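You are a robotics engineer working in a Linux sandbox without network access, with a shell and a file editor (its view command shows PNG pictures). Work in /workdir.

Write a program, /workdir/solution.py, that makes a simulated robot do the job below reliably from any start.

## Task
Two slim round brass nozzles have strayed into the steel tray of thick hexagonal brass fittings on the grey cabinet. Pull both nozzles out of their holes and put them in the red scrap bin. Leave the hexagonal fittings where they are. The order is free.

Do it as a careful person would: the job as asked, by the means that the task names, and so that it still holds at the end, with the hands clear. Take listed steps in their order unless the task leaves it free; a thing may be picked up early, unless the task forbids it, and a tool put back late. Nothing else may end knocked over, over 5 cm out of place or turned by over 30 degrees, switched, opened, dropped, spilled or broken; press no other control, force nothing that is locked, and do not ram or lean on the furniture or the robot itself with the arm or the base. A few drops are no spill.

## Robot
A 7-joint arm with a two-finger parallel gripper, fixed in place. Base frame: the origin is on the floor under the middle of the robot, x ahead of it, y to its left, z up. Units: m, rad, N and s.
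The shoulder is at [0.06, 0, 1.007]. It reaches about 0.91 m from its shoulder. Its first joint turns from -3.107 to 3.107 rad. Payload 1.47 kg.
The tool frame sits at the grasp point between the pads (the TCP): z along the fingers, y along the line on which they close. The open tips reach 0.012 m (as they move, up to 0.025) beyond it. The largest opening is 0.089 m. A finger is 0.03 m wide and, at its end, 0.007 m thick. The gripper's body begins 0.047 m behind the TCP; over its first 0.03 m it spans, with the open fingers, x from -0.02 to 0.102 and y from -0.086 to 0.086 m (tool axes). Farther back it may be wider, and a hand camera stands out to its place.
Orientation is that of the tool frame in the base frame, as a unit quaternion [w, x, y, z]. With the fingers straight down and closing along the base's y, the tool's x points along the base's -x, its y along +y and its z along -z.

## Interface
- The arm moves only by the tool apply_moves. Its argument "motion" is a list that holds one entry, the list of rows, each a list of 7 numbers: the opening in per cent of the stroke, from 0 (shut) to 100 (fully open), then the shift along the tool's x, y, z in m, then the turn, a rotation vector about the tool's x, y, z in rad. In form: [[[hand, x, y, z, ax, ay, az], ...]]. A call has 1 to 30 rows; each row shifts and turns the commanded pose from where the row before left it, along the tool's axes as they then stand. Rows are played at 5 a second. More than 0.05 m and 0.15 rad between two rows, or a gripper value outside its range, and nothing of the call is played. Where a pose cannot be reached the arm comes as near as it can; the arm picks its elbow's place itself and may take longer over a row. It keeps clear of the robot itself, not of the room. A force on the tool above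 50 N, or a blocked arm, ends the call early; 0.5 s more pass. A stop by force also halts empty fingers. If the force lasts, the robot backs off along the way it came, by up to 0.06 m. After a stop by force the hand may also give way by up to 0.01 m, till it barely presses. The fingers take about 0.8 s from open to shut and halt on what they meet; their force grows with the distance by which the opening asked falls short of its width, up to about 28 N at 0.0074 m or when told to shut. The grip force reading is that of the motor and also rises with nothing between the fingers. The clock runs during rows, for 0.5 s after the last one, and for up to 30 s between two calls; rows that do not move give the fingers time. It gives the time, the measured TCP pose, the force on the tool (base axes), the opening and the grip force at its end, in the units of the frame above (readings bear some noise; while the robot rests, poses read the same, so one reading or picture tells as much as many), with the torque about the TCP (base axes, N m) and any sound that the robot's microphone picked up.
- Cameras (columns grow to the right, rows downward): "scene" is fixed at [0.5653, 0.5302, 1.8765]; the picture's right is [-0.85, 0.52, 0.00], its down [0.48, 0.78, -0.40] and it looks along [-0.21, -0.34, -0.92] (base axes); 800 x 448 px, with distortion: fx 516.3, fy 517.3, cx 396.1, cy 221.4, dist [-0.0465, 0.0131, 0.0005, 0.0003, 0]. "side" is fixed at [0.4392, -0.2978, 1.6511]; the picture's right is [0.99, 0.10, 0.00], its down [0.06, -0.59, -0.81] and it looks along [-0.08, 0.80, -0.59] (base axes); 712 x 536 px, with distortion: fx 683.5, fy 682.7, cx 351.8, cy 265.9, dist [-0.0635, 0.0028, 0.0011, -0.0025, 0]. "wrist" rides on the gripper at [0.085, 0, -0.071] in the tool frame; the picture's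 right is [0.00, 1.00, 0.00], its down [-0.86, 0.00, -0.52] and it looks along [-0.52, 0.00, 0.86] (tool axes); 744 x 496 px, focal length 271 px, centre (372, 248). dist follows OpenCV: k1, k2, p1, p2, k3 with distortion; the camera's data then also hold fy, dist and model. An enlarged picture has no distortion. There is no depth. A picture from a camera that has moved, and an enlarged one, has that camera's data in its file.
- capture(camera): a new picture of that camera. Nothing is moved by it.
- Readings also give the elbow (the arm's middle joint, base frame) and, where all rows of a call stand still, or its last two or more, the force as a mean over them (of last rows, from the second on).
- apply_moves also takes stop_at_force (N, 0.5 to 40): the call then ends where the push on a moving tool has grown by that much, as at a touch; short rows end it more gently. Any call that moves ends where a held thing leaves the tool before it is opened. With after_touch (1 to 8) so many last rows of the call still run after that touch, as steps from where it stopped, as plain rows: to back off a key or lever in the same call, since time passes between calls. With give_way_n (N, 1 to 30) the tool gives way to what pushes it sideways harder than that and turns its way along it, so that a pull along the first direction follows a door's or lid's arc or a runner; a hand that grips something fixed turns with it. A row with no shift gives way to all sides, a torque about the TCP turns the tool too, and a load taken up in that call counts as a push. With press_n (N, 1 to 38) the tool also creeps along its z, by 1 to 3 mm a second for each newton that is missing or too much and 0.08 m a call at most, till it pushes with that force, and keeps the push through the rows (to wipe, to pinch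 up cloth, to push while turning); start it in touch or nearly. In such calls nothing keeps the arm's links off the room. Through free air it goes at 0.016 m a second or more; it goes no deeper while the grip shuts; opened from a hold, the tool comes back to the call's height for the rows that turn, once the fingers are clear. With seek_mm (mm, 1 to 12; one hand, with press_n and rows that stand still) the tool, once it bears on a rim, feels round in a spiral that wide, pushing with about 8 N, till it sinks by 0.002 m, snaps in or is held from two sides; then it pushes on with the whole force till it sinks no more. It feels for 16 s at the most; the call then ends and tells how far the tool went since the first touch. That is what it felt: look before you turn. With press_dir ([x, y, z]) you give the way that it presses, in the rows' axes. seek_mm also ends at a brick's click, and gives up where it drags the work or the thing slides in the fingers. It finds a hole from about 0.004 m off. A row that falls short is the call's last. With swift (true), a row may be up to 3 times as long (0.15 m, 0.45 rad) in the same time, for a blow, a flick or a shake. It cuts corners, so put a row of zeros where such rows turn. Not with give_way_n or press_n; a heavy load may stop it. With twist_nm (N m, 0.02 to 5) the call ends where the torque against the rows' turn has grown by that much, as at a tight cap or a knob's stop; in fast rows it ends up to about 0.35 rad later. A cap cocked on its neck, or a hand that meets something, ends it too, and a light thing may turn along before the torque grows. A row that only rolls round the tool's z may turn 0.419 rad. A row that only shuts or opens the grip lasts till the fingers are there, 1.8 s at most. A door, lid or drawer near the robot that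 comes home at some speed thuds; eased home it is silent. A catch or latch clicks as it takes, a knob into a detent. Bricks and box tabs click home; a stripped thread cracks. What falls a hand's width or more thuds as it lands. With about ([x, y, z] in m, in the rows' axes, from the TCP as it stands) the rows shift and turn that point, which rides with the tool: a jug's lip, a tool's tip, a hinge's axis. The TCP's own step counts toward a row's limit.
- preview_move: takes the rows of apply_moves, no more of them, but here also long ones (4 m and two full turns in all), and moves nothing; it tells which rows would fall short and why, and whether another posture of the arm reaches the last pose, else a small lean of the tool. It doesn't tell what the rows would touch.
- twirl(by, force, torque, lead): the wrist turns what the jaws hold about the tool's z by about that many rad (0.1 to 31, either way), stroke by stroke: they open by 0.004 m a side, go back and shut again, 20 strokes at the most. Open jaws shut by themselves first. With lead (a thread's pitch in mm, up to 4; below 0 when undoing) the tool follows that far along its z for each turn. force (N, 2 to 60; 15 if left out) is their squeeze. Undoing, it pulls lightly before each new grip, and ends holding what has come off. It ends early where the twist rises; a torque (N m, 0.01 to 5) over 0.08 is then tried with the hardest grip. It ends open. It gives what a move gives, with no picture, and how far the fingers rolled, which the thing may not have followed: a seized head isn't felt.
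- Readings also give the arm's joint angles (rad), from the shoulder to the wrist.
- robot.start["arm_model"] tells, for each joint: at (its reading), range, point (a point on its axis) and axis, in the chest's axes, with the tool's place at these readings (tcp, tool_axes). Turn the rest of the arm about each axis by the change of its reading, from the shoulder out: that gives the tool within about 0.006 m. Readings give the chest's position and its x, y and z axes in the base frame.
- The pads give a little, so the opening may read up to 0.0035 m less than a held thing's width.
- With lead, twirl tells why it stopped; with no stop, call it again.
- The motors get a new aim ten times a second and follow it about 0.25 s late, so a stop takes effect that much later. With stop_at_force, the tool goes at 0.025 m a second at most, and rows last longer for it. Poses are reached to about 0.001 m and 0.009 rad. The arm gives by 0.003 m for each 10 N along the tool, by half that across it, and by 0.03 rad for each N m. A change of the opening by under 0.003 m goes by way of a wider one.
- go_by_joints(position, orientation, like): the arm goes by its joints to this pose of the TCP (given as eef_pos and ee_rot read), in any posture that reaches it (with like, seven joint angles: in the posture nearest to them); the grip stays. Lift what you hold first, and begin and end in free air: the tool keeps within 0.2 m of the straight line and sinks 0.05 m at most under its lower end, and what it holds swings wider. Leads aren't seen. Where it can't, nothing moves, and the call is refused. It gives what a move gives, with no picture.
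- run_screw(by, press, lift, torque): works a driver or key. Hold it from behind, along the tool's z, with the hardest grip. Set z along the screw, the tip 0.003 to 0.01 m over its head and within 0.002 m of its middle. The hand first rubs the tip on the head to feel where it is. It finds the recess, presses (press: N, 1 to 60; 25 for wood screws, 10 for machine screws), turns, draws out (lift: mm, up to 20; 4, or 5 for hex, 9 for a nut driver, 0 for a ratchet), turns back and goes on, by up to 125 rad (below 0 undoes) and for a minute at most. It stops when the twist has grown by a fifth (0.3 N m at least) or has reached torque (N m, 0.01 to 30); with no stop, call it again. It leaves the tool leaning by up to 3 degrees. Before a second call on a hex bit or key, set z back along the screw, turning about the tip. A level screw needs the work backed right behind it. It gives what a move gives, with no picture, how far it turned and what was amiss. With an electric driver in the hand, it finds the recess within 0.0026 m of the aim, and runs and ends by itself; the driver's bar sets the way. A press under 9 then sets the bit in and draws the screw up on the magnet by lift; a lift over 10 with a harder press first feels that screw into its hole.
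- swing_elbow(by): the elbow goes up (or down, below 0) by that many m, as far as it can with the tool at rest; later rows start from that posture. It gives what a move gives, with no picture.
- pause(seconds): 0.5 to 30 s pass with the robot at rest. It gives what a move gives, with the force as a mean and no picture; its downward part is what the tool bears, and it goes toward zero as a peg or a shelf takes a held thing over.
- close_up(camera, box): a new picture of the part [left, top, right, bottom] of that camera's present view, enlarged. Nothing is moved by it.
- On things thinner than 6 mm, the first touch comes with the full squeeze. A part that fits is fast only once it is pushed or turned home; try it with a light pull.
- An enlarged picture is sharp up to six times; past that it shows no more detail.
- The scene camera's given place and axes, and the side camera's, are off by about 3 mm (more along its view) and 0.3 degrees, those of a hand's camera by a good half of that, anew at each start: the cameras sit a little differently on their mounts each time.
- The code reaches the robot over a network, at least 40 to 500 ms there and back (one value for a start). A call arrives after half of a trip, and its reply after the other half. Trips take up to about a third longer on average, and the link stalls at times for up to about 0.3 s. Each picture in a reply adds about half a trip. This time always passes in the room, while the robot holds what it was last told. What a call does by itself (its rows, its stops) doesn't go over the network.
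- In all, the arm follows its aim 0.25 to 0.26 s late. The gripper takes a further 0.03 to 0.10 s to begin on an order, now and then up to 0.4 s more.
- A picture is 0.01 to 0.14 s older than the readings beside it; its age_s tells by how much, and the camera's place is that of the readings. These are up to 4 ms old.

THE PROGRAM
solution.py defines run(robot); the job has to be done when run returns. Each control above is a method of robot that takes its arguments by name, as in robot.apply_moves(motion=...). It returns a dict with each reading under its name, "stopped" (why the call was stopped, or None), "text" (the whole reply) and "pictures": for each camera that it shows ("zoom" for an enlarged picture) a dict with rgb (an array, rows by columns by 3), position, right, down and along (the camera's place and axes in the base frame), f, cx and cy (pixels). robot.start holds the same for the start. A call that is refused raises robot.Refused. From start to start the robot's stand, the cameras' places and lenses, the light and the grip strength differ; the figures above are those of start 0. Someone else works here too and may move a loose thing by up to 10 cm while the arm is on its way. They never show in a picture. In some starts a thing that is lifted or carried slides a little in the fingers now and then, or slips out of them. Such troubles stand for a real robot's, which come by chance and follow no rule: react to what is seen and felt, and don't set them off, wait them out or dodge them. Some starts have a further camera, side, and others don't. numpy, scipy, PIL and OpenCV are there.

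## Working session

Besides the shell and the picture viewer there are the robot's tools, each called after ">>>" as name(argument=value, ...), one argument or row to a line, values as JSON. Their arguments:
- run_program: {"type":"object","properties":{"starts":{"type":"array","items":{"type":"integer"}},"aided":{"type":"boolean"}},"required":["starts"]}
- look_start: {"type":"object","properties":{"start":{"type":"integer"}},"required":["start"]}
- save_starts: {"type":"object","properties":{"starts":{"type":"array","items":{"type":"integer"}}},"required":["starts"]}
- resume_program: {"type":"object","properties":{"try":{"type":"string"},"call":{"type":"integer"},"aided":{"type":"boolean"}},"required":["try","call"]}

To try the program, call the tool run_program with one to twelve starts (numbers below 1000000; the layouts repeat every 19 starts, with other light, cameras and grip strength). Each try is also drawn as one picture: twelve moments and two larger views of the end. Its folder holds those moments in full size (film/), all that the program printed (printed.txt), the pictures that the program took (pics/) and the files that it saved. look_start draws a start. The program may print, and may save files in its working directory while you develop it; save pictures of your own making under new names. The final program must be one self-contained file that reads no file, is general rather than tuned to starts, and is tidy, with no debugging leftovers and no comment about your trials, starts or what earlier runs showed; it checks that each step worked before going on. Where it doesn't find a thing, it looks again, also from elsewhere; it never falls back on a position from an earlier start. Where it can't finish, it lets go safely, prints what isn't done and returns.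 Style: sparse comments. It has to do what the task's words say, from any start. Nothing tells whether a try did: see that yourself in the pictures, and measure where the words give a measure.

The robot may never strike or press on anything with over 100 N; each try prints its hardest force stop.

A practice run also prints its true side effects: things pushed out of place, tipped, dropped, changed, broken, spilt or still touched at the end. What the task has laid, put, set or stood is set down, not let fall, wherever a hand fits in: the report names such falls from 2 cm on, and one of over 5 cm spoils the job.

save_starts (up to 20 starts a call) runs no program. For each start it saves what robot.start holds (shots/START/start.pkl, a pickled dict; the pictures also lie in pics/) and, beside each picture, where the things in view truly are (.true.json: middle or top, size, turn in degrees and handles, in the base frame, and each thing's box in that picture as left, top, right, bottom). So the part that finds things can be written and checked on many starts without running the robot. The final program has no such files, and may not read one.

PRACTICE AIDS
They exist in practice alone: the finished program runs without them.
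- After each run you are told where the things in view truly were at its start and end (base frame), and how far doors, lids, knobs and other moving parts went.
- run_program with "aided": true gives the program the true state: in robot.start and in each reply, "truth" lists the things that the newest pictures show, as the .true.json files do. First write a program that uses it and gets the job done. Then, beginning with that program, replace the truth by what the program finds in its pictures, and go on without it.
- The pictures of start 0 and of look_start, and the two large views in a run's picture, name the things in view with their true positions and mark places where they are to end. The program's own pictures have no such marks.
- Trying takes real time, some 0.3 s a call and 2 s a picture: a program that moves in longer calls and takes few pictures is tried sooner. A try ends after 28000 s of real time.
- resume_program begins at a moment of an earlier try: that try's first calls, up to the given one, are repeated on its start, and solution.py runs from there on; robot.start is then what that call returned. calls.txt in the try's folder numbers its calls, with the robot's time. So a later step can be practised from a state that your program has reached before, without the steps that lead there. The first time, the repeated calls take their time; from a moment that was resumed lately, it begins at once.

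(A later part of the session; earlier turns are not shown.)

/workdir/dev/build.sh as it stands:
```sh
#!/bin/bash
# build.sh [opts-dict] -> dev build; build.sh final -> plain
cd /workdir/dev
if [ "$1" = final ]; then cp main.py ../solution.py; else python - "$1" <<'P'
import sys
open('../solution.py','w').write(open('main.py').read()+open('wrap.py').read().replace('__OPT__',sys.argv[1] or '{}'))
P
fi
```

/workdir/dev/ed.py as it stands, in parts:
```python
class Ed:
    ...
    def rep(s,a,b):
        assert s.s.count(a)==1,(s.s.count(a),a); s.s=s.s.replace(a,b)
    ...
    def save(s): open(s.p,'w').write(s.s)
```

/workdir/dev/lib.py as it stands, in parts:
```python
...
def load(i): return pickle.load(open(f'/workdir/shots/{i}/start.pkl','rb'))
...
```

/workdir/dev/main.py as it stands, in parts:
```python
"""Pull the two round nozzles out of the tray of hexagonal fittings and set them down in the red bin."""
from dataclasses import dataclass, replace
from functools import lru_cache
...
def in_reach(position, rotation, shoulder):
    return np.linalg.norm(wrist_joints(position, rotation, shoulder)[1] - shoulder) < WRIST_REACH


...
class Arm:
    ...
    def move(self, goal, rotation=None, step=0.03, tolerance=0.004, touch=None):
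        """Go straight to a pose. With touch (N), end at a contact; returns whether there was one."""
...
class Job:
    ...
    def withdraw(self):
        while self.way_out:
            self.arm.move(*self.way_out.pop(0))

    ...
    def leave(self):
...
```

```bash
cd /workdir; sed -n 760,1090p dev/main.py; cat dev/wrap.py; cat dev/brief.sh; cat dev/ed.py
```

```text
        if np.linalg.norm(goal - self.position) > 0.01:
            raise Setback("the arm fell short of its goal")
        return False

    def can_follow(self, path):
        return "fall short" not in self.robot.preview_move(motion=[self.rows([self.pose, *path])])["text"]

    def grip(self, opening):
        self.opening = opening
        self.state = self.robot.apply_moves(motion=[[[100 * opening / STROKE, 0, 0, 0, 0, 0, 0]] * 2])

    def rub(self, shift, force):
        """Move sideways while pressing down."""
        rows = self.rows(steps(self.pose, (self.position + shift, self.rotation), 0.002))
        self.state = self.robot.apply_moves(motion=[rows[:30]], press_n=force,
                                            press_dir=self.rotation.inv().apply(-UP).tolist())

    def holding(self):
        return self.opening == 0 and self.state["width"] > 0.008

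    def view(self, spot=None):
        """A picture from the hand, enlarged round a spot if one is given."""
        if spot is None:
            picture = self.robot.capture(camera="wrist")["pictures"]["wrist"]
        else:
            x, y, z = self.rotation.inv().apply(spot - self.position) - CAMERA
            depth = z * np.cos(CAMERA_TILT) - x * np.sin(CAMERA_TILT)
            down = -x * np.cos(CAMERA_TILT) - z * np.sin(CAMERA_TILT)
            lens = self.robot.start["pictures"]["wrist"]
            size = np.array(lens["rgb"].shape[1::-1])
            half = size * min(0.5, 0.07 / depth * lens["f"] / size[1])
            middle = np.clip(np.array([y, down]) / depth * lens["f"] + size / 2, half, size - half)
            box = np.r_[middle - half, middle + half].round().astype(int).tolist()
            picture = self.robot.close_up(camera="wrist", box=box)["pictures"]["zoom"]
        view = View(picture, self.gains)
        self.gains, view.tool = view.gains, (self.position, self.rotation)
        view.eye += self.rotation.apply(self.mount)
        fingers = [self.position + self.rotation.apply(list(product(*np.reshape(box, (3, 2)))))
                   for box in hand_boxes(self.state["width"])[:6]]
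        view.hand = cv2.dilate(view.cover(fingers), np.ones((5, 5)))
        return view

    def calibrate(self, views):
        """Correct the hand camera's place from pictures taken with the fingers wide open."""
        error = mount_error(views)
        self.mount += error
        for view in views:
            view.eye += view.tool[1].apply(error)


class Job:
    def __init__(self, robot):
        self.robot, self.arm = robot, Arm(robot)
        self.shoulder = np.array(robot.start["chest position"]) + [0.06, 0, 0]
        self.bin = self.tray = self.gate = self.load = None
        self.occupied = np.ones(len(HOLES), bool)
        self.views, self.nozzles, self.tried, self.way_out = [], [], [], []

    @property
    def fittings(self):
        return self.tray.world(HOLES[self.occupied])

    @property
    def usual(self):
        return facing((self.tray or self.bin).yaw, CAMERA_TILT)

    def workspace(self, without):
        others = [nozzle for nozzle in self.nozzles if nozzle is not without]
        return Workspace(self.tray, self.bin, self.fittings, others, self.shoulder)

    def spot_bin(self):
        """Find the bin with the fixed cameras, before the arm moves."""
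        pictures = self.robot.start["pictures"]
        for _ in range(3):
            fixed = [name for name in ("scene", "side") if name in pictures]
            for names in [fixed] + [[name] for name in pictures]:
                self.bin = find_bin([View(pictures[name]) for name in names], self.shoulder[2], 0.02)
                if self.bin:
                    if self.bin.local(self.shoulder)[0] > 0:
                        self.bin = Frame(*self.bin.origin, self.bin.yaw + np.pi)
                    return
            pictures = {name: self.robot.capture(camera=name)["pictures"][name] for name in pictures}
        raise Setback("the red bin is not to be seen")

    def enter(self):
        """Get in line with the bin without advancing, since the cell's wall stands beside the way in."""
        x, y, z = self.bin.local(self.arm.position)
        if abs(y) > 0.19 and x < -0.25:
            self.arm.move(self.bin.world([min(x, -0.37), y, z]))
            self.arm.move(self.bin.world([-0.37, np.sign(y) * 0.19, z]))
        self.arm.move(self.bin.world([max(x, -0.31), 0, z]))
        self.arm.move(self.arm.position, facing(self.bin.yaw, 0))
        self.gate = self.bin.world([-0.31, 0, z]), self.arm.rotation

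    def look_from(self, spot, height=LOOK_HEIGHT, zoom=None):
        """A picture with the camera over a spot, or as far toward it as the arm reaches with ease."""
        rotation = self.usual
        position = spot - rotation.apply(CAMERA)
        position[2] = self.bin.origin[2] + height
        while not in_reach(position, rotation, self.shoulder) and np.linalg.norm((position - self.shoulder)[:2]) > 0.3:
            position -= 0.01 * unit((position - self.shoulder) * [1, 1, 0])
        self.arm.move(position, rotation)
        return self.arm.view(zoom)

    def measure(self, views):
        self.arm.calibrate(views)
        self.bin = find_bin(views, self.bin.origin[2], 0.006) or self.bin
        tray = find_tray(views, self.bin)
        self.tray = tray or self.tray
        return tray

    def survey(self, shift):
        """Look from over the bin and from beside it, and find the bin, the tray, the fittings and the nozzles."""
        self.arm.grip(STROKE)
        views = [self.look_from(self.bin.world(np.add([0.02, 0, 0], shift)))]
        if not self.tray and not self.measure(views):
            raise Setback("the tray is not to be seen")
        side = 0.135 * np.sign(self.bin.local(self.tray.origin)[1])
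        views += [self.look_from(self.bin.world(np.add([x, side, 0], shift))) for x in (0.07, -0.05)]
        self.measure(views)
        self.occupied &= ~holes_without_fitting(views, self.tray, self.bin)
        self.views, self.nozzles = views, find_nozzles(views, self.tray, self.bin, self.fittings)

    def inspect(self, nozzle):
        """Sharpen a nozzle's pose with enlarged pictures from nearby."""
        views = list(self.views)
        upright = nozzle.axis[2] > 0.96
        for offset in [(0.03, 0, 0)] if upright else [(-0.04, 0, 0), (0.06, 0, 0)]:
            spot = self.tray.local(nozzle.centre) + offset
            spot[1] = np.clip(spot[1], 0.03 - TRAY_INSIDE[1], TRAY_INSIDE[1] - 0.03)
            views.append(self.look_from(self.tray.world(spot), TRAVEL_HEIGHT, nozzle.centre))
        others = fitting_solids(self.fittings, 0.001)
        others += [solid for other in self.nozzles if other is not nozzle for solid in other.solids(0.001)]
        better = judge_nozzle(views, nozzle.centre, others, self.tray, self.bin)
        if not better:
            raise Setback("the nozzle is not where it was seen")
        nozzle.centre, nozzle.axis = better.centre, better.axis
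        if abs(nozzle.axis[2]) > 0.98:
            nozzle.axis = UP * np.sign(nozzle.axis[2])

    def contacts(self, nozzle):
        return plan_contacts(nozzle, self.workspace(nozzle), self.tried)

    def choose_contact(self, nozzle):
        for contact in self.contacts(nozzle):
            self.tried.append(contact)
            if self.arm.can_follow(contact.path[::-1]):
                return contact
        raise Setback("there is no clear way to the nozzle")

    def approach(self, nozzle, contact):
        """Bring the fingers to the nozzle, feeling the way over the last stretch."""
        arm = self.arm
        seat, lifted, hover, top = contact.path
        arm.opening = contact.opening
        arm.move(*top)
        self.way_out = [top]
        arm.move(*hover, tolerance=0.002)
        self.confirm(nozzle)
        self.way_out = [hover, top]
        blocked = arm.move(*lifted, step=0.005, tolerance=0.0015, touch=5)
        if not blocked:
            self.way_out = [lifted, hover, top]
            blocked = arm.move(*seat, step=0.003, tolerance=0.0012, touch=4)
        if blocked and np.linalg.norm(arm.position - contact.position) > 0.005:
            raise Setback("the fingers met something on the way to the nozzle")
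        if blocked:
            arm.move(arm.position + 0.0015 * UP)

    def roll(self, shift):
        """Roll the nozzle aside under the shut fingertips."""
        arm = self.arm
        if not arm.move(arm.position - 0.006 * UP, step=0.0015, touch=2):
            raise Setback("the fingertips did not meet the nozzle")
        arm.rub(shift, 4)
        arm.move(arm.position + 0.015 * UP)

    def draw(self, pinch):
        """Pinch the nozzle, draw it aside just above the plate and put it down again."""
        arm, shift = self.arm, pinch.shifts[0]
        arm.grip(0)
        start = arm.position
        if arm.holding() and not arm.move(start + shift * UP, step=0.004, touch=8):
            arm.move(start + shift, step=0.005, touch=6)
            arm.move(arm.position - shift * UP, step=0.002, touch=2)
        arm.grip(pinch.opening)
        arm.move(arm.position + 0.025 * UP, step=0.005, touch=8)
        self.way_out.pop(0)

    def pick(self, nozzle, grip):
        """Close the fingers on the nozzle and lift it to the travel height."""
        arm = self.arm
        arm.grip(0)
        held = nozzle.relative_to(*arm.pose)
        if not 0.009 < arm.state["width"] < max(grip.width + 0.004, 0.026):
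            arm.grip(grip.opening)
            raise Setback("the fingers did not close on the nozzle")
        if arm.move(*grip.path[1], step=0.005, touch=10):
            arm.grip(grip.opening)
            raise Setback("the nozzle is caught")
        self.load, self.way_out = (nozzle, held), grip.path[2:]
        self.withdraw()
        self.check_hold()

    def fetch(self, nozzle):
        """Pick a nozzle up or, where the fingers have no room for that, move it into the open."""
        self.inspect(nozzle)
        contact = self.choose_contact(nozzle)
        self.approach(nozzle, contact)
        if contact.shifts is None:
            self.pick(nozzle, contact)
        elif contact.opening:
            self.draw(contact)
        else:
            self.roll(contact.shifts[0])
        self.withdraw()

    def confirm(self, nozzle):
        """Check from close by that the nozzle is still where the grasp expects it."""
        view = self.arm.view(nozzle.centre)
        brass, shown = agreement(nozzle, [view], [view.unhidden([], nozzle.centre, self.bin)], self.tray.origin[2])
        if shown[0] > 0.3 and brass[0] < 0.25 * shown[0]:
            raise Setback("the nozzle has moved")

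    def check_hold(self):
        if not self.arm.holding():
            raise Setback("the nozzle slipped out of the fingers")

    def put_in_bin(self, nozzle, held):
        view = self.look_from(self.bin.world([0.04, 0, 0]), TRAVEL_HEIGHT)
        self.check_hold()
        before, self.bin = self.bin, find_bin([view], self.bin.origin[2], 0.0) or self.bin
        inside = [other for other in self.nozzles if in_bin(other.centre, before)]
        for other in inside:
            other.centre = self.bin.world(before.local(other.centre))
        spots = self.bin.world([[x, 0, 0] for x in (0.03, 0.045, 0.015, -0.015, -0.03, 0.0, 0.06, -0.045)])
        rotations = [facing(self.bin.yaw, CAMERA_TILT * share) for share in (1, 0.7, 0.4)]
        self.set_down(nozzle, held, spots, rotations, self.bin.origin[2] + BIN_FLOOR)

    def put_on_tray(self, nozzle, held):
        """Set the held nozzle down on the roomiest part of the plate."""
        spots = np.array([spot for spot in self.tray.world(HOLES) if not in_bin(spot, self.bin)])
        room = self.workspace(nozzle).roominess(spots)
        rotations = [self.tried[-1].rotation, self.arm.rotation, self.usual]
        self.set_down(nozzle, held, spots[np.argsort(-room)[:6]], rotations, self.tray.origin[2])

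    def set_down(self, nozzle, held, spots, rotations, floor):
        """Lower the held nozzle till it touches, let go and rise."""
        arm, opening = self.arm, round(self.arm.state["width"] + 0.012, 3)
        path = plan_set_down(held, opening, self.workspace(nozzle), spots, rotations, floor)
        if not path:
            raise Setback("there is no clear place to set the nozzle down")
        (position, rotation), top = path
        arm.move(*top, tolerance=0.002)
        self.check_hold()
        self.way_out = [top]
        arm.move(position + 0.055 * UP, rotation, tolerance=0.002)
        self.check_hold()
        touched = (arm.move(position + 0.015 * UP, rotation, step=0.005, touch=3)
                   or arm.move(position - 0.012 * UP, rotation, step=0.002, touch=3))
        if touched and arm.holding() and arm.position[2] > position[2] + 0.025:
            raise Setback("something is in the way of setting the nozzle down")
        arm.grip(opening)
        self.withdraw()

    def withdraw(self):
        while self.way_out:
            self.arm.move(*self.way_out.pop(0))

    def easiest_stray(self):
        def ease(nozzle):
            return max((contact.merit for contact in self.contacts(nozzle)), default=-np.inf)

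        strays = [nozzle for nozzle in self.nozzles if not in_bin(nozzle.centre, self.bin)]
        if not strays:
            raise Setback("a nozzle is not to be seen")
        return max(strays, key=ease) if len(strays) > 1 else strays[0]

    def binned(self):
        return sum(in_bin(nozzle.centre, self.bin) for nozzle in self.nozzles)

    def clear_tray(self):
        """Look, and carry a nozzle over, until a look shows both in the bin."""
        fruitless = 0
        for _ in range(MAX_ROUNDS):
            try:
                if not self.arm.holding():
                    fruitless += 1
                    self.survey(LOOK_SHIFTS[fruitless - 1])
                    if self.binned() == WANTED:
                        return
                    nozzle = self.easiest_stray()
                    fruitless = 0
                    self.fetch(nozzle)
                if self.arm.holding():
                    self.put_in_bin(*self.load)
            except Setback as setback:
                print("Setback:", setback)
                self.withdraw()
                if fruitless == len(LOOK_SHIFTS):
                    return

    def leave(self):
        self.withdraw()
        if self.arm.holding():
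            self.put_on_tray(*self.load)
        if self.gate:
            self.arm.opening = STROKE
            self.arm.move(*self.gate)


def run(robot):
    job = Job(robot)
    try:
        job.spot_bin()
        job.enter()
        job.clear_tray()
    except (Setback, robot.Refused) as trouble:
        print("Giving up:", trouble)
    try:
        job.leave()
    except (Setback, robot.Refused) as trouble:
        print("The arm could not be brought clear:", trouble)
    if job.binned() == WANTED:
        print("Both nozzles are in the scrap bin.")
    else:
        print(f"Not done: {job.binned()} of {WANTED} nozzles were last seen in the scrap bin.")


# ---- development wrapper ----
import pickle as _pickle, time as _time, traceback as _tb
_run = run
_OPT = __OPT__


class _Spy:
    def __init__(self, robot):
        self._r, self.start, self.Refused = robot, robot.start, robot.Refused
        self.log, self.out = [('start', robot.start)], open('out.txt', 'w')
        self.last, self.truth, self.n = robot.start, robot.start.get('truth'), 0

    def say(self, *a):
        print(*a, file=self.out, flush=True)

    def __getattr__(self, name):
        def call(**kw):
            r = getattr(self._r, name)(**kw)
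            self.n += 1
            if name == 'apply_moves':
                self.last = r
                self.say(self.n, 'move', len(kw['motion'][0]), kw.get('stop_at_force', ''), 't', r['time'], self.uv(r['eef_pos']), 'F', r['force'], 'w', r['width'], (r['stopped'] or '')[:90], 'SHORT' if 'out of reach' in r['text'] else '')
            elif name == 'preview_move':
                self.say(self.n, 'preview', r['text'][:200])
            else:
                self.truth = r.get('truth')
                self.log.append((name, {**self.last, **r}))
                self.say(self.n, name, len(self.log) - 1)
            return r
        return call

    def uv(self, p):
        s = np.sqrt(.5)
        p = np.array(p) - getattr(self, 'O', np.zeros(3))
        return np.round([s * (p[0] + p[1]), s * (p[1] - p[0]), p[2]], 4).tolist()


def run(robot):
    spy = _Spy(robot)
    def ax(a): return np.round([(a[0] + a[1]) * .7071, (a[1] - a[0]) * .7071, a[2]], 2).tolist()
    def tell(job, tag):
        spy.say('  ', tag, 'bin', spy.uv(job.bin.origin), round(np.degrees(job.bin.yaw), 1), 'tray', spy.uv(job.tray.origin), round(np.degrees(job.tray.yaw), 1), 'occ', job.occupied.sum())
        for n in job.nozzles: spy.say('     seen', spy.uv(n.centre), ax(n.axis), round(n.fit, 2))
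        for t in spy.truth or []:
            if 'noz' in t['name']: spy.say('     true', spy.uv(t['centre']), t['tilt'])
    def hook(name, after):
        f = getattr(Job, name)
        def g(self, *a):
            t = _time.time(); r = f(self, *a); after(self, r, *a); spy.say('   (%s %.1fs)' % (name, _time.time() - t)); return r
        setattr(Job, name, g)
    def origin(job, r):
        b = job.bin.origin
        stands = np.array([[.382, .387], [.382, .458], [.418, .422], [.489, .422], [.418, .351], [.454, .387], [.4535, .458], [.418, .422]])
        A = b[:2] - np.array([.054 + .171, .054 - .171]) * .7071
        T = [t['centre'] for t in spy.truth or [] if 'noz' in t['name']]
        if len(T) == 2: A = np.array(min(T, key=lambda c: c[0]))[:2]
        spy.O = np.r_[A, 0]
    hook('spot_bin', origin)
    hook('survey', lambda j, r, *a: tell(j, 'SURVEY'))
    hook('inspect', lambda j, r, *a: tell(j, 'INSPECT'))
    hook('choose_contact', lambda j, g, *a: spy.say('   GRASP', round(g.merit, 2), spy.uv(g.path[0][0]), 'x', ax(g.path[0][1].as_matrix()[:, 0]), 'z', ax(g.path[0][1].as_matrix()[:, 2]), 'open', round(g.opening, 3), round(g.width, 4), '' if g.shifts is None else ('PINCH' if g.opening else 'ROLL') + ' %s' % np.round(np.array(ax(100 * g.shifts[0])) / 100, 3), 'top', spy.uv(g.path[-1][0])))
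    if _OPT.get('drop'):
        rng = np.random.default_rng(int(1e6 * abs(robot.start['eef_pos'][0] + robot.start['force'][0]) + 1e3 * robot.start['pictures']['scene']['f']) + _OPT.get('seed', 0))
        put, left = Job.put_in_bin, [_OPT['drop']]
        def dropping(self, nozzle, grasp):
            if left[0] > 0:
                left[0] -= 1
                Z = {'mid': [(-.02, .12), (-.04, .01), (1.06, 1.13)], 'wall': [(-.02, .13), (-.08, -.065), (1.14, 1.15)], 'rim': [(-.02, .12), (.008, .018), (1.06, 1.09)],
                     'fit': [(.14, .17), (-.04, .01), (1.08, 1.12)], 'front': [(-.035, -.02), (-.04, .01), (1.06, 1.09)]}
                u, v, z = [rng.uniform(*r) for r in Z[rng.choice(_OPT.get('zones', ['mid']))]]
                p = self.tray.world([u - .1665, v + .111, 0]); p[2] = 1.166
                self.arm.move(p, self.usual); self.way_out = [(p.copy(), self.usual)]; p[2] = z; self.arm.move(p)
                spy.say('   DROP', spy.uv(p)); self.arm.grip(.04)
                raise Setback('test drop')
            return put(self, nozzle, grasp)
        Job.put_in_bin = dropping
    init = Setback.__init__
    def noisy(self, *a): spy.say('   SETBACK', *a); init(self, *a)
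    Setback.__init__ = noisy
    try:
        _run(spy)
    except Exception:
        spy.say(_tb.format_exc()); print('CRASH', _tb.format_exc()[-300:])
    _pickle.dump(spy.log, open('log.pkl', 'wb'))
#!/bin/bash
for d in "$@"; do echo "== $d"; python - "$d" <<'P'
import sys,re
import numpy as np
lines=open(sys.argv[1]+'/out.txt').read().split('\n')
vec=lambda s:[[float(y) for y in x[1:-1].replace(","," ").split()] for x in re.findall(r"\[.*?\]",s)]
for i,l in enumerate(lines):
    if 'GRASP' in l:
        j=i
        while 'INSPECT' not in lines[j]: j-=1
        p=np.array(vec(l)[0]); near=lambda key:min([x for x in lines[j+1:j+5] if key in x] or ['[0,0,0]'],key=lambda x:np.linalg.norm(vec(x)[0]-p)).strip()
        ws=[]
        for m in lines[i+1:]:
            if 'SETBACK' in m or 'SURVEY' in m or 'DROP' in m: break
            r=re.match(r'(\d+) move \d+ (\d*) t \S+ \[.*?, (\S+)\] F .* w (\S+) (.*)',m)
            if r: ws.append(float(r[4]))
        ws=[w for k,w in enumerate(ws) if k==0 or abs(w-ws[k-1])>.0008]
        print(' ',near('seen')[5:],'T',near('true')[5:],'|',re.sub(r' top.*','',l.strip()[6:]).replace(', ',' ').replace('open ',''),ws[1:4])
    elif 'SETBACK' in l or 'Trace' in l: print('     ',l.strip()[:70])
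P
done
class Ed:
    def __init__(s,p='/workdir/dev/main.py'): s.p=p; s.s=open(p).read()
    def rep(s,a,b):
        assert s.s.count(a)==1,(s.s.count(a),a); s.s=s.s.replace(a,b)
    def between(s,a,b,new):
        i=s.s.index(a); j=s.s.index(b,i); s.s=s.s[:i]+new+s.s[j:]
    def save(s): open(s.p,'w').write(s.s)
```

```bash
cd /workdir/dev; cp main.py main_v3.py; python - <<'P'
from ed import Ed
e=Ed()
e.rep('''    def withdraw(self):
        while self.way_out:
            self.arm.move(*self.way_out.pop(0))
''','''    def withdraw(self):
        while self.way_out:
            self.arm.move(*self.way_out.pop(0))

    def back_out(self):
        """Withdraw after a setback; only the last stage has to be reached."""
        while len(self.way_out) > 1:
            with suppress(Setback):
                self.arm.move(*self.way_out.pop(0))
        self.withdraw()
''')
e.rep('''                print("Setback:", setback)
                self.withdraw()''','''                print("Setback:", setback)
                self.back_out()''')
e.rep('''    def leave(self):
        self.withdraw()''','''    def leave(self):
        self.back_out()''')
e.rep('from dataclasses import','from contextlib import suppress\nfrom dataclasses import')
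e.save()
e=Ed('/workdir/dev/wrap.py')
e.rep('''                self.arm.move(p, self.usual); self.way_out''','''                while not in_reach(p, self.usual, self.shoulder): p[2] -= .004; p -= .002 * self.tray.axes[:, 0]
                self.arm.move(p, self.usual); self.way_out''')
e.rep("p[2] = z; self.arm.move(p)","p[2] = min(z, p[2]); self.arm.move(p)")
e.save()
P
./build.sh; ls ../runs | tail -5
```

```text
013_start2
013_start3
013_start7
014_start1
015_start1
```

>>> run_program(
  starts=[100,101,102,103,105,108],
  aided=true,
)

```text
start 100: the program ran to its end; ended at 144 s after 67 calls; force stops 0; side effects: none; picture: runs/016_start100/film.png
truly, at the start (base frame, m): brass nozzle middle [0.496, 0.501, 0.979], turned -135.0 degrees; scrap bin middle [0.578, 0.338, 1.028], turned -45.0 degrees; brass nozzle middle [0.418, 0.422, 0.979], turned -135.0 degrees
truly, at the end (base frame, m): brass nozzle middle [0.567, 0.327, 0.995], turned -134.0 degrees; scrap bin middle [0.578, 0.338, 1.028], turned -45.0 degrees; brass nozzle middle [0.599, 0.36, 0.995], turned -128.0 degrees
Both nozzles are in the scrap bin.

start 101: the program ran to its end; ended at 97 s after 44 calls; force stops 0; side effects: none; picture: runs/016_start101/film.png
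truly, at the start (base frame, m): brass nozzle middle [0.567, 0.501, 0.979], turned -135.0 degrees; scrap bin middle [0.649, 0.338, 1.028], turned -45.0 degrees; brass nozzle middle [0.489, 0.422, 0.979], turned -135.0 degrees
truly, at the end (base frame, m): brass nozzle middle [0.567, 0.501, 0.979], turned -135.0 degrees; scrap bin middle [0.649, 0.338, 1.028], turned -45.0 degrees; brass nozzle middle [0.671, 0.359, 0.995], turned -144.0 degrees
Setback: the arm met something
Giving up: the arm met something
Not done: 1 of 2 nozzles were last seen in the scrap bin.

start 102: the program ran to its end; ended at 164 s after 71 calls; force stops 0; side effects: none; picture: runs/016_start102/film.png
truly, at the start (base frame, m): brass nozzle middle [0.461, 0.536, 0.979], turned -135.0 degrees; scrap bin middle [0.543, 0.373, 1.028], turned -45.0 degrees; brass nozzle middle [0.382, 0.458, 0.979], turned -135.0 degrees
truly, at the end (base frame, m): brass nozzle middle [0.531, 0.363, 0.995], turned -135.0 degrees; scrap bin middle [0.543, 0.373, 1.028], turned -45.0 degrees; brass nozzle middle [0.564, 0.395, 0.995], turned -136.0 degrees
Both nozzles are in the scrap bin.

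start 103: the program ran to its end; ended at 6 s after 2 calls; force stops 0; side effects: none; picture: runs/016_start103/film.png
truly, at the start (base frame, m): brass nozzle middle [0.461, 0.465, 0.979], turned -135.0 degrees; scrap bin middle [0.543, 0.303, 1.028], turned -45.0 degrees; brass nozzle middle [0.382, 0.387, 0.979], turned -135.0 degrees
truly, at the end (base frame, m): brass nozzle middle [0.461, 0.465, 0.979], turned -135.0 degrees; scrap bin middle [0.543, 0.303, 1.028], turned -45.0 degrees; brass nozzle middle [0.382, 0.387, 0.979], turned -135.0 degrees
Giving up: the arm met something
Not done: 0 of 2 nozzles were last seen in the scrap bin.

start 105: the program ran to its end; ended at 252 s after 134 calls; force stops 1, the hardest at 50 N; side effects: none; picture: runs/016_start105/film.png
truly, at the start (base frame, m): brass nozzle middle [0.567, 0.501, 0.979], turned -135.0 degrees; scrap bin middle [0.649, 0.338, 1.028], turned -45.0 degrees; brass nozzle middle [0.489, 0.422, 0.979], turned -135.0 degrees
truly, at the end (base frame, m): brass nozzle middle [0.67, 0.353, 0.995], turned -169.0 degrees; scrap bin middle [0.652, 0.337, 1.028], turned -47.0 degrees; brass nozzle middle [0.63, 0.315, 0.981], turned 133.0 degrees
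Setback: the nozzle slipped out of the fingers
Setback: the arm met something
Setback: the nozzle slipped out of the fingers
Both nozzles are in the scrap bin.

start 108: the program ran to its end; ended at 143 s after 81 calls; force stops 0; side effects: none; picture: runs/016_start108/film.png
truly, at the start (base frame, m): brass nozzle middle [0.567, 0.501, 0.979], turned -135.0 degrees; scrap bin middle [0.649, 0.338, 1.028], turned -45.0 degrees; brass nozzle middle [0.489, 0.422, 0.979], turned -135.0 degrees
truly, at the end (base frame, m): brass nozzle middle [0.638, 0.328, 0.995], turned -136.0 degrees; scrap bin middle [0.649, 0.338, 1.028], turned -45.0 degrees; brass nozzle middle [0.669, 0.359, 0.995], turned -135.0 degrees
Both nozzles are in the scrap bin.
```

```bash
cd /workdir; cat runs/016_start103/out.txt; echo; tail -22 runs/016_start101/out.txt; dev/brief.sh runs/016_start*
```

```text
   (spot_bin 5.9s)
1 move 2  t 4.1 [-0.2596, -0.1766, 1.282] F [0.3, -1.0, 0.0] w 0.089  
2 move 19  t 5.7 [-0.2587, -0.1764, 1.2824] F [-0.3, -0.8, 0.5] w 0.089 stopped in row 5: the arm was blocked; the commanded pose is now the measured one 
   SETBACK the arm met something

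     seen [0.11, 0.0002, 0.978] [0.0, -0.0, 1.0] 0.81
     seen [0.0841, -0.173, 0.9931] [0.02, -0.01, 1.0] 0.73
     true [0.111, 0.0007, 0.979] 0
     true [0.0841, -0.1732, 0.995] 0
   (survey 18.0s)
38 move 5  t 84.3 [0.1037, -0.0001, 1.1663] F [0.1, 0.1, -0.7] w 0.0888  
39 close_up 10
   INSPECT bin [0.052, -0.1723, 0.9649] 45.0 tray [0.1666, -0.1094, 0.9649] 45.0 occ 42
     seen [0.1102, 0.0004, 0.978] [0.0, 0.0, 1.0] 0.81
     seen [0.0841, -0.173, 0.9931] [0.02, -0.01, 1.0] 0.73
     true [0.111, 0.0007, 0.979] 0
     true [0.0841, -0.1732, 0.995] 0
   (inspect 12.0s)
40 preview every row is in reach
   GRASP 3.0 [0.1055, 0.0004, 1.0037] x [0.86, 0.0, 0.52] z [0.52, 0.0, -0.86] open 0.04 0.016  top [0.1055, 0.0004, 1.1649]
   (choose_contact 4.2s)
41 move 1  t 90.3 [0.1057, 0.0013, 1.1647] F [0.1, 0.0, 0.1] w 0.0402  
42 move 4  t 91.8 [0.1035, -0.0091, 1.0999] F [-0.4, 0.1, -0.3] w 0.0402 stopped in row 4: the arm was blocked (forearm on something outside); the commanded pose i 
   SETBACK the arm met something
43 move 3  t 93.2 [0.105, 0.0019, 1.1564] F [0.5, -0.1, 0.4] w 0.0402 stopped in row 3: the arm was blocked; the commanded pose is now the measured one 
   SETBACK the arm met something
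44 move 15  t 96.9 [-0.2579, -0.178, 1.2826] F [-0.4, 0.4, -0.3] w 0.0886  
== runs/016_start100
  [0.001, 0.0004, 0.9786] [0.0, 0.0, 1.0] 0.88 T [0.0, 0.0, 0.979] 0 | 2.99 [-0.0036 0.0004 1.0043] x [0.86 0.0 0.52] z [0.52 0.0 -0.86] 0.04 0.016  [0.0158, 0.0283, 0.0886]
  [0.1111, -0.0002, 0.979] [0.0, 0.0, 1.0] 0.85 T [0.111, 0.0007, 0.979] 0 | 3.02 [0.1065 -0.0002 1.0047] x [0.86 0.0 0.52] z [0.52 0.0 -0.86] 0.04 0.016  [0.0156, 0.0278, 0.0888]
== runs/016_start101
  [-0.0001, 0.0007, 0.9779] [0.0, 0.0, 1.0] 0.84 T [0.0, 0.0, 0.979] 0 | 2.99 [-0.0048 0.0007 1.0036] x [0.86 0.0 0.52] z [0.52 0.0 -0.86] 0.03 0.016  [0.0159, 0.0284, 0.0888]
  [0.1102, 0.0004, 0.978] [0.0, 0.0, 1.0] 0.81 T [0.111, 0.0007, 0.979] 0 | 3.0 [0.1055 0.0004 1.0037] x [0.86 0.0 0.52] z [0.52 0.0 -0.86] 0.04 0.016  []
      SETBACK the arm met something
      SETBACK the arm met something
== runs/016_start102
  [0.0006, 0.0, 0.9783] [0.0, 0.0, 1.0] 0.87 T [0.0, 0.0, 0.979] 0 | 2.99 [-0.004 0.0 1.004] x [0.86 0.0 0.52] z [0.52 0.0 -0.86] 0.03 0.016  [0.0158, 0.0287, 0.0887]
  [0.1113, -0.0001, 0.9778] [0.0, 0.0, 1.0] 0.83 T [0.111, -0.0007, 0.979] 0 | 2.99 [0.1067 -0.0001 1.0035] x [0.86 0.0 0.52] z [0.52 0.0 -0.86] 0.03 0.016  [0.0158, 0.0284, 0.0887]
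== runs/016_start103
      SETBACK the arm met something
== runs/016_start105
  [0.0003, 0.0002, 0.978] [0.0, 0.0, 1.0] 0.87 T [0.0, 0.0, 0.979] 0 | 2.99 [-0.0043 0.0002 1.0037] x [0.86 0.0 0.52] z [0.52 0.0 -0.86] 0.03 0.016  [0.0157, 0.0002]
      SETBACK the nozzle slipped out of the fingers
  [0.1106, -0.0005, 0.9787] [0.0, 0.0, 1.0] 0.86 T [0.1103, 0.0, 0.979] 0 | 2.98 [0.106 -0.0005 1.0044] x [0.86 0.0 0.52] z [0.52 0.0 -0.86] 0.03 0.016  []
      SETBACK the arm met something
  [0.1109, -0.0003, 0.9782] [0.0, 0.0, 1.0] 0.83 T [0.1103, 0.0, 0.979] 0 | 2.75 [0.1032 -0.0026 1.0131] x [0.72 0.21 0.66] z [0.63 0.19 -0.75] 0.04 0.016  [0.0157, 0.0284, 0.0888]
  [0.0754, 0.0035, 0.9733] [0.61, 0.78, -0.13] 0.91 T [0.075, 0.0028, 0.975] 94 | 1.89 [0.0556 -0.0193 0.9951] x [0.6 0.8 0.06] z [0.1 -0.0 -0.99] 0.041 0.0166  [0.0168, 0.0001]
      SETBACK the nozzle slipped out of the fingers
  [0.0737, 0.0001, 0.974] [0.56, 0.82, -0.13] 0.92 T [0.0728, -0.0007, 0.976] 95 | 2.01 [0.071 -0.0024 0.997] x [0.53 0.79 0.31] z [0.2 0.24 -0.95] 0.036 0.022  [0.0217, 0.034, 0.0886]
== runs/016_start108
  [0.0006, 0.0012, 0.9778] [0.0, 0.0, 1.0] 0.9 T [0.0, 0.0, 0.979] 0 | 2.99 [-0.004 0.0012 1.0035] x [0.86 0.0 0.52] z [0.52 0.0 -0.86] 0.03 0.016  [0.0154, 0.0264, 0.0882]
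  [0.1113, 0.0005, 0.9793] [0.0, 0.0, 1.0] 0.87 T [0.111, 0.0007, 0.979] 0 | 3.03 [0.1067 0.0005 1.005] x [0.86 0.0 0.52] z [0.52 0.0 -0.86] 0.04 0.016  [0.0156, 0.0286, 0.089]
```

```bash
cd /workdir; grep -n -B14 -A12 "met something" runs/016_start105/out.txt | cut -c1-220
```

```text
56-   (survey 18.4s)
57-35 move 5  t 76.8 [0.103, -0.0016, 1.165] F [0.4, 0.4, 0.8] w 0.0887  
58-36 close_up 10
59-   INSPECT bin [0.0535, -0.1757, 0.9656] 43.4 tray [0.1657, -0.1103, 0.9656] 45.0 occ 42
60-     seen [0.0753, 0.0033, 0.9742] [0.61, 0.78, -0.13] 0.91
61-     seen [0.1106, -0.0005, 0.9787] [0.0, 0.0, 1.0] 0.86
62-     true [0.1103, 0.0, 0.979] 0
63-     true [0.075, 0.0028, 0.975] 94
64-   (inspect 12.3s)
65-37 preview every row is in reach
66-   GRASP 2.98 [0.106, -0.0005, 1.0044] x [0.86, 0.0, 0.52] z [0.52, 0.0, -0.86] open 0.03 0.016  top [0.106, -0.0005, 1.1656]
67-   (choose_contact 6.0s)
68-38 move 1  t 82.3 [0.1063, 0.0004, 1.1651] F [0.4, -0.8, -0.9] w 0.0303  
69-39 move 4  t 84.0 [0.1076, -0.0043, 1.057] F [1.0, -0.1, 1.3] w 0.0303 stopped in row 4: the arm was blocked; the commanded pose is now the measured one 
70:   SETBACK the arm met something
71-40 move 4  t 86.2 [0.106, -0.0006, 1.1658] F [0.6, 0.9, 0.9] w 0.0303  
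72-41 move 2  t 87.9 [0.1064, -0.0012, 1.1653] F [0.0, 0.2, -0.4] w 0.0888  
73-42 move 7  t 90.1 [0.0361, -0.1749, 1.2014] F [0.5, 0.7, 1.0] w 0.0888  
74-43 capture 11
75-44 move 5  t 92.2 [0.0921, -0.0441, 1.2] F [1.0, -0.2, 0.7] w 0.0888  
76-45 capture 12
77-46 move 5  t 94.3 [-0.0294, -0.0383, 1.2009] F [0.0, -0.3, 0.8] w 0.0888  
78-47 capture 13
79-   SURVEY bin [0.0537, -0.1755, 0.9651] 43.5 tray [0.1664, -0.1103, 0.9651] 45.0 occ 42
80-     seen [0.0757, 0.0037, 0.973] [0.61, 0.78, -0.13] 0.91
81-     seen [0.1109, -0.0004, 0.9782] [-0.01, 0.01, 1.0] 0.83
82-     true [0.1103, 0.0, 0.979] 0
```

```bash
cd /workdir; cat runs/016_start103/calls.txt | cut -c1-400; ls runs/016_start103 runs/016_start103/film runs/016_start103/pics; head -12 runs/016_start105/out.txt | cut -c1-200; grep -n "stopped" runs/016_start105/out.txt | cut -c1-220
```

```text
1 4.1 s apply_moves
2 5.7 s apply_moves
runs/016_start103:
calls.txt
film
film.png
log.pkl
out.txt
pics
printed.txt
solution.py

runs/016_start103/film:
00_0s.png
01_0s.png
02_0s.png
03_6s.png
04_6s.png
05_6s.png
06_6s.png
07_6s.png
08_6s.png
09_6s.png
10_6s.png
11_6s.png

runs/016_start103/pics:
000_scene.json
000_scene.png
000_side.json
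000_side.png
000_wrist.json
000_wrist.png
   (spot_bin 6.2s)
1 move 5  t 4.9 [-0.2535, -0.1681, 1.2821] F [-0.6, -0.3, -0.3] w 0.0888  
2 move 19  t 9.4 [-0.2547, -0.1684, 1.2825] F [0.0, -0.1, 0.5] w 0.0888  
3 move 2  t 10.4 [-0.2546, -0.1684, 1.2824] F [-0.5, 0.2, -0.3] w 0.0888  
4 move 11  t 13.4 [0.0397, -0.1714, 1.1955] F [1.0, 0.3, -0.2] w 0.0888  
5 capture 1
6 move 5  t 18.1 [0.085, -0.0412, 1.2054] F [0.2, -0.2, -0.4] w 0.0888  
7 capture 2
8 move 5  t 20.0 [-0.0357, -0.0342, 1.2012] F [-0.3, 0.8, -0.4] w 0.0888  
9 capture 3
   SURVEY bin [0.0522, -0.173, 0.9645] 45.1 tray [0.1669, -0.1099, 0.9645] 45.1 occ 42
     seen [0.0004, 0.0003, 0.9782] [-0.01, 0.02, 1.0] 0.87
36:21 move 2  t 46.5 [-0.0035, -0.0001, 1.0072] F [-0.8, -0.3, 2.1] w 0.0157 stopped in row 1: the force on the tool passed its limit at 50 N (the readings are from af 
40:25 move 7  t 54.1 [0.0386, -0.1359, 1.163] F [0.5, -0.3, -0.9] w 0.0002 stopped in row 7: the held thing left the tool; the commanded pose is now the measured one 
69:39 move 4  t 84.0 [0.1076, -0.0043, 1.057] F [1.0, -0.1, 1.3] w 0.0303 stopped in row 4: the arm was blocked; the commanded pose is now the measured one 
113:68 move 14 3 t 139.2 [0.0816, -0.1766, 1.0305] F [0.2, -0.6, 1.2] w 0.0157 stopped in row 12: the force on the tool changed by as much as was asked; the commanded po 
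150:91 move 1  t 177.2 [0.0561, -0.0204, 1.045] F [0.1, 0.2, 0.4] w 0.0001 stopped in row 1: the held thing left the tool; the commanded pose is now the measured one 
198:124 move 13 3 t 230.3 [0.0151, -0.1747, 1.0046] F [-0.3, 0.5, -0.3] w 0.0217 stopped in row 9: the force on the tool changed by as much as was asked; the commanded pos 
```

View /workdir/runs/016_start103/film.png

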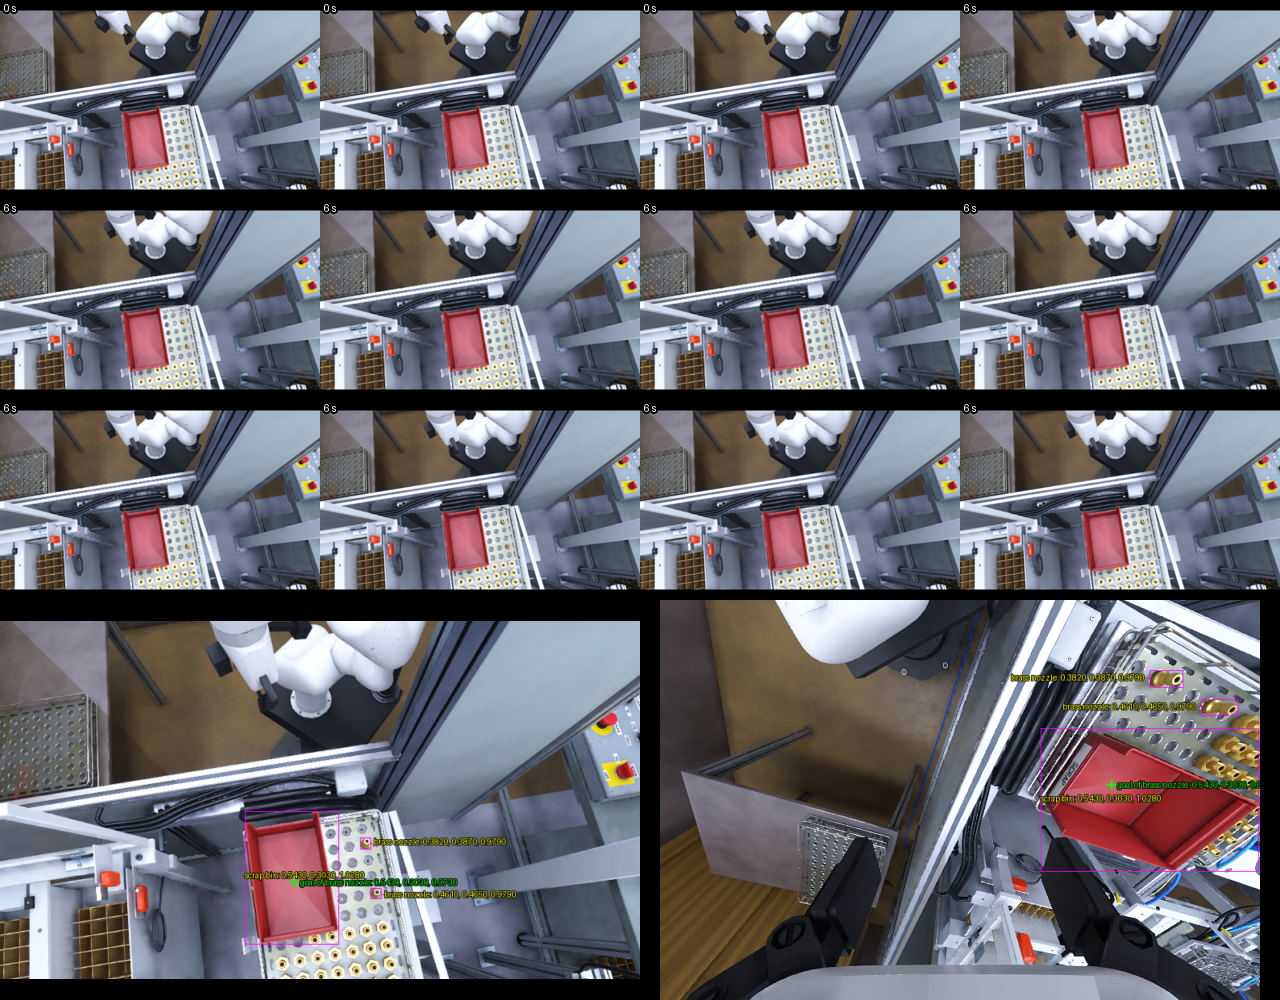

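```bash
cd /workdir; python - <<'P'
import pickle,numpy as np,glob
for d in sorted(glob.glob('runs/016*'))+sorted(glob.glob('runs/01[01]_*')):
    L=pickle.load(open(d+'/log.pkl','rb'))
    s=L[0][1]
    l=[x for x in open(d+'/out.txt') if ' move ' in x][:3]
    print(d[5:],s['eef_pos'],s['joint angles'],s['elbow'],[x.split('F')[0].split('t ')[1][4:] for x in l[:1]])
P
sed -n 28,42p runs/016_start105/out.txt | cut -c1-330
```

```text
016_start100 [0.2078, 0.2438, 1.2818] [1.009, -0.368, 0.01, 1.449, 0.003, 2.061, -2.121] [0.029, -0.0514, 1.3006] ['[-0.3169, 0.0225, 1.2812] ']
016_start101 [0.3076, 0.0904, 1.2821] [1.321, -0.548, -0.475, 1.48, -0.286, 2.14, -2.391] [0.0541, -0.1171, 1.2855] ['[-0.2596, -0.1807, 1.2831] ']
016_start102 [0.3095, 0.082, 1.2822] [1.363, -0.569, -0.497, 1.477, -0.312, 2.154, -2.382] [0.0602, -0.1235, 1.2774] ['[-0.2623, -0.1776, 1.2799] ']
016_start103 [0.3191, 0.0317, 1.2818] [-1.553, -0.805, 0.564, 1.429, 0.569, 2.347, 2.423] [0.0853, 0.1769, 1.2403] ['[-0.2596, -0.1766, 1.282] ']
016_start105 [0.3128, 0.0693, 1.2821] [1.318, -0.572, -0.497, 1.478, -0.314, 2.155, -2.429] [0.0535, -0.1212, 1.2793] ['[-0.2535, -0.1681, 1.2821] ']
016_start108 [0.0687, 0.313, 1.2822] [1.539, -0.284, 0.003, 1.379, 0.002, 2.047, -1.6] [0.0593, -0.0343, 1.3034] ['[-0.3743, 0.2201, 1.2822] ']
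010_start0 [0.2944, 0.1267, 1.3268] [1.166, -0.33, -0.391, 1.197, -0.159, 2.244, -2.449] [0.057, -0.0531, 1.3] ['[-0.2454, -0.1727, 1.3281] ']
010_start42 [0.0603, 0.3148, 1.2821] [1.559, -0.279, 0.007, 1.375, 0.002, 2.046, -1.574] [0.0574, -0.0334, 1.3039] ['[-0.3124, 0.1759, 1.2825] ']
010_start61 [0.2738, 0.3731, 1.2818] [0.585, 0.187, 0.616, 0.876, -0.126, 2.11, -2.014] [0.1218, 0.0771, 1.2875] ['[-0.0873, -0.1699, 1.2827] ']
011_start13 [0.1935, 0.2553, 1.2818] [1.084, -0.36, 0.003, 1.443, 0.002, 2.059, -2.054] [0.0354, -0.0475, 1.3007] ['[-0.3268, 0.091, 1.2818] ']
011_start22 [0.2983, 0.1159, 1.2819] [1.236, -0.501, -0.403, 1.485, -0.223, 2.112, -2.381] [0.0475, -0.0979, 1.2895] ['[-0.2536, -0.1759, 1.282] ']
011_start24 [0.0732, 0.3118, 1.282] [1.372, -0.29, 0.105, 1.382, 0.035, 2.047, -1.653] [0.0488, -0.0323, 1.3011] ['[-0.3217, 0.1658, 1.282] ']
011_start29 [0.2923, 0.131, 1.282] [1.154, -0.469, -0.342, 1.484, -0.176, 2.098, -2.386] [0.0388, -0.0892, 1.2954] ['[-0.2667, -0.1711, 1.2821] ']
011_start37 [0.2126, 0.2398, 1.2819] [0.991, -0.372, 0.009, 1.452, 0.003, 2.061, -2.142] [0.0272, -0.0485, 1.2979] ['[-0.2626, -0.1758, 1.2811] ']
011_start38 [0.2746, 0.1652, 1.282] [0.934, -0.419, -0.159, 1.48, -0.073, 2.075, -2.388] [0.0279, -0.0595, 1.2956] ['[-0.2313, -0.1818, 1.2817] ']
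13 move 1  t 36.9 [-0.0033, 0.0013, 1.1648] F [-0.3, 0.3, 0.3] w 0.0301  
14 move 4  t 38.4 [-0.0031, -0.003, 1.0542] F [-0.8, -0.4, 0.8] w 0.0301  
15 move 1  t 39.2 [-0.0039, 0.0018, 1.0533] F [-1.5, -0.1, -0.5] w 0.0301  
16 close_up 5
17 move 5 5 t 41.1 [-0.0055, 0.0006, 1.0285] F [-0.1, 0.2, 0.1] w 0.0301  
18 move 9 4 t 43.6 [-0.0036, 0.0026, 1.0049] F [-0.1, -0.7, -0.2] w 0.0301  
19 move 1 4 t 44.4 [-0.0047, -0.0012, 1.0033] F [0.1, 0.2, -0.1] w 0.0301  
20 move 1 4 t 45.3 [-0.0039, -0.0001, 1.0037] F [0.1, 0.7, -1.1] w 0.0301  
21 move 2  t 46.5 [-0.0035, -0.0001, 1.0072] F [-0.8, -0.3, 2.1] w 0.0157 stopped in row 1: the force on the tool passed its limit at 50 N (the readings are from af 
22 move 5 10 t 48.9 [-0.0039, 0.0002, 1.028] F [-0.7, 1.2, 0.9] w 0.0156  
23 move 1  t 50.5 [-0.0032, 0.0006, 1.0529] F [-0.8, -0.1, -0.2] w 0.0156  
24 move 4  t 52.1 [-0.0054, 0.0004, 1.1643] F [0.0, 0.3, -0.2] w 0.0156  
25 move 7  t 54.1 [0.0386, -0.1359, 1.163] F [0.5, -0.3, -0.9] w 0.0002 stopped in row 7: the held thing left the tool; the commanded pose is now the measured one 
26 move 2  t 55.1 [0.0561, -0.1698, 1.1659] F [-0.5, 0.1, 0.8] w 0.0002  
27 capture 6
```

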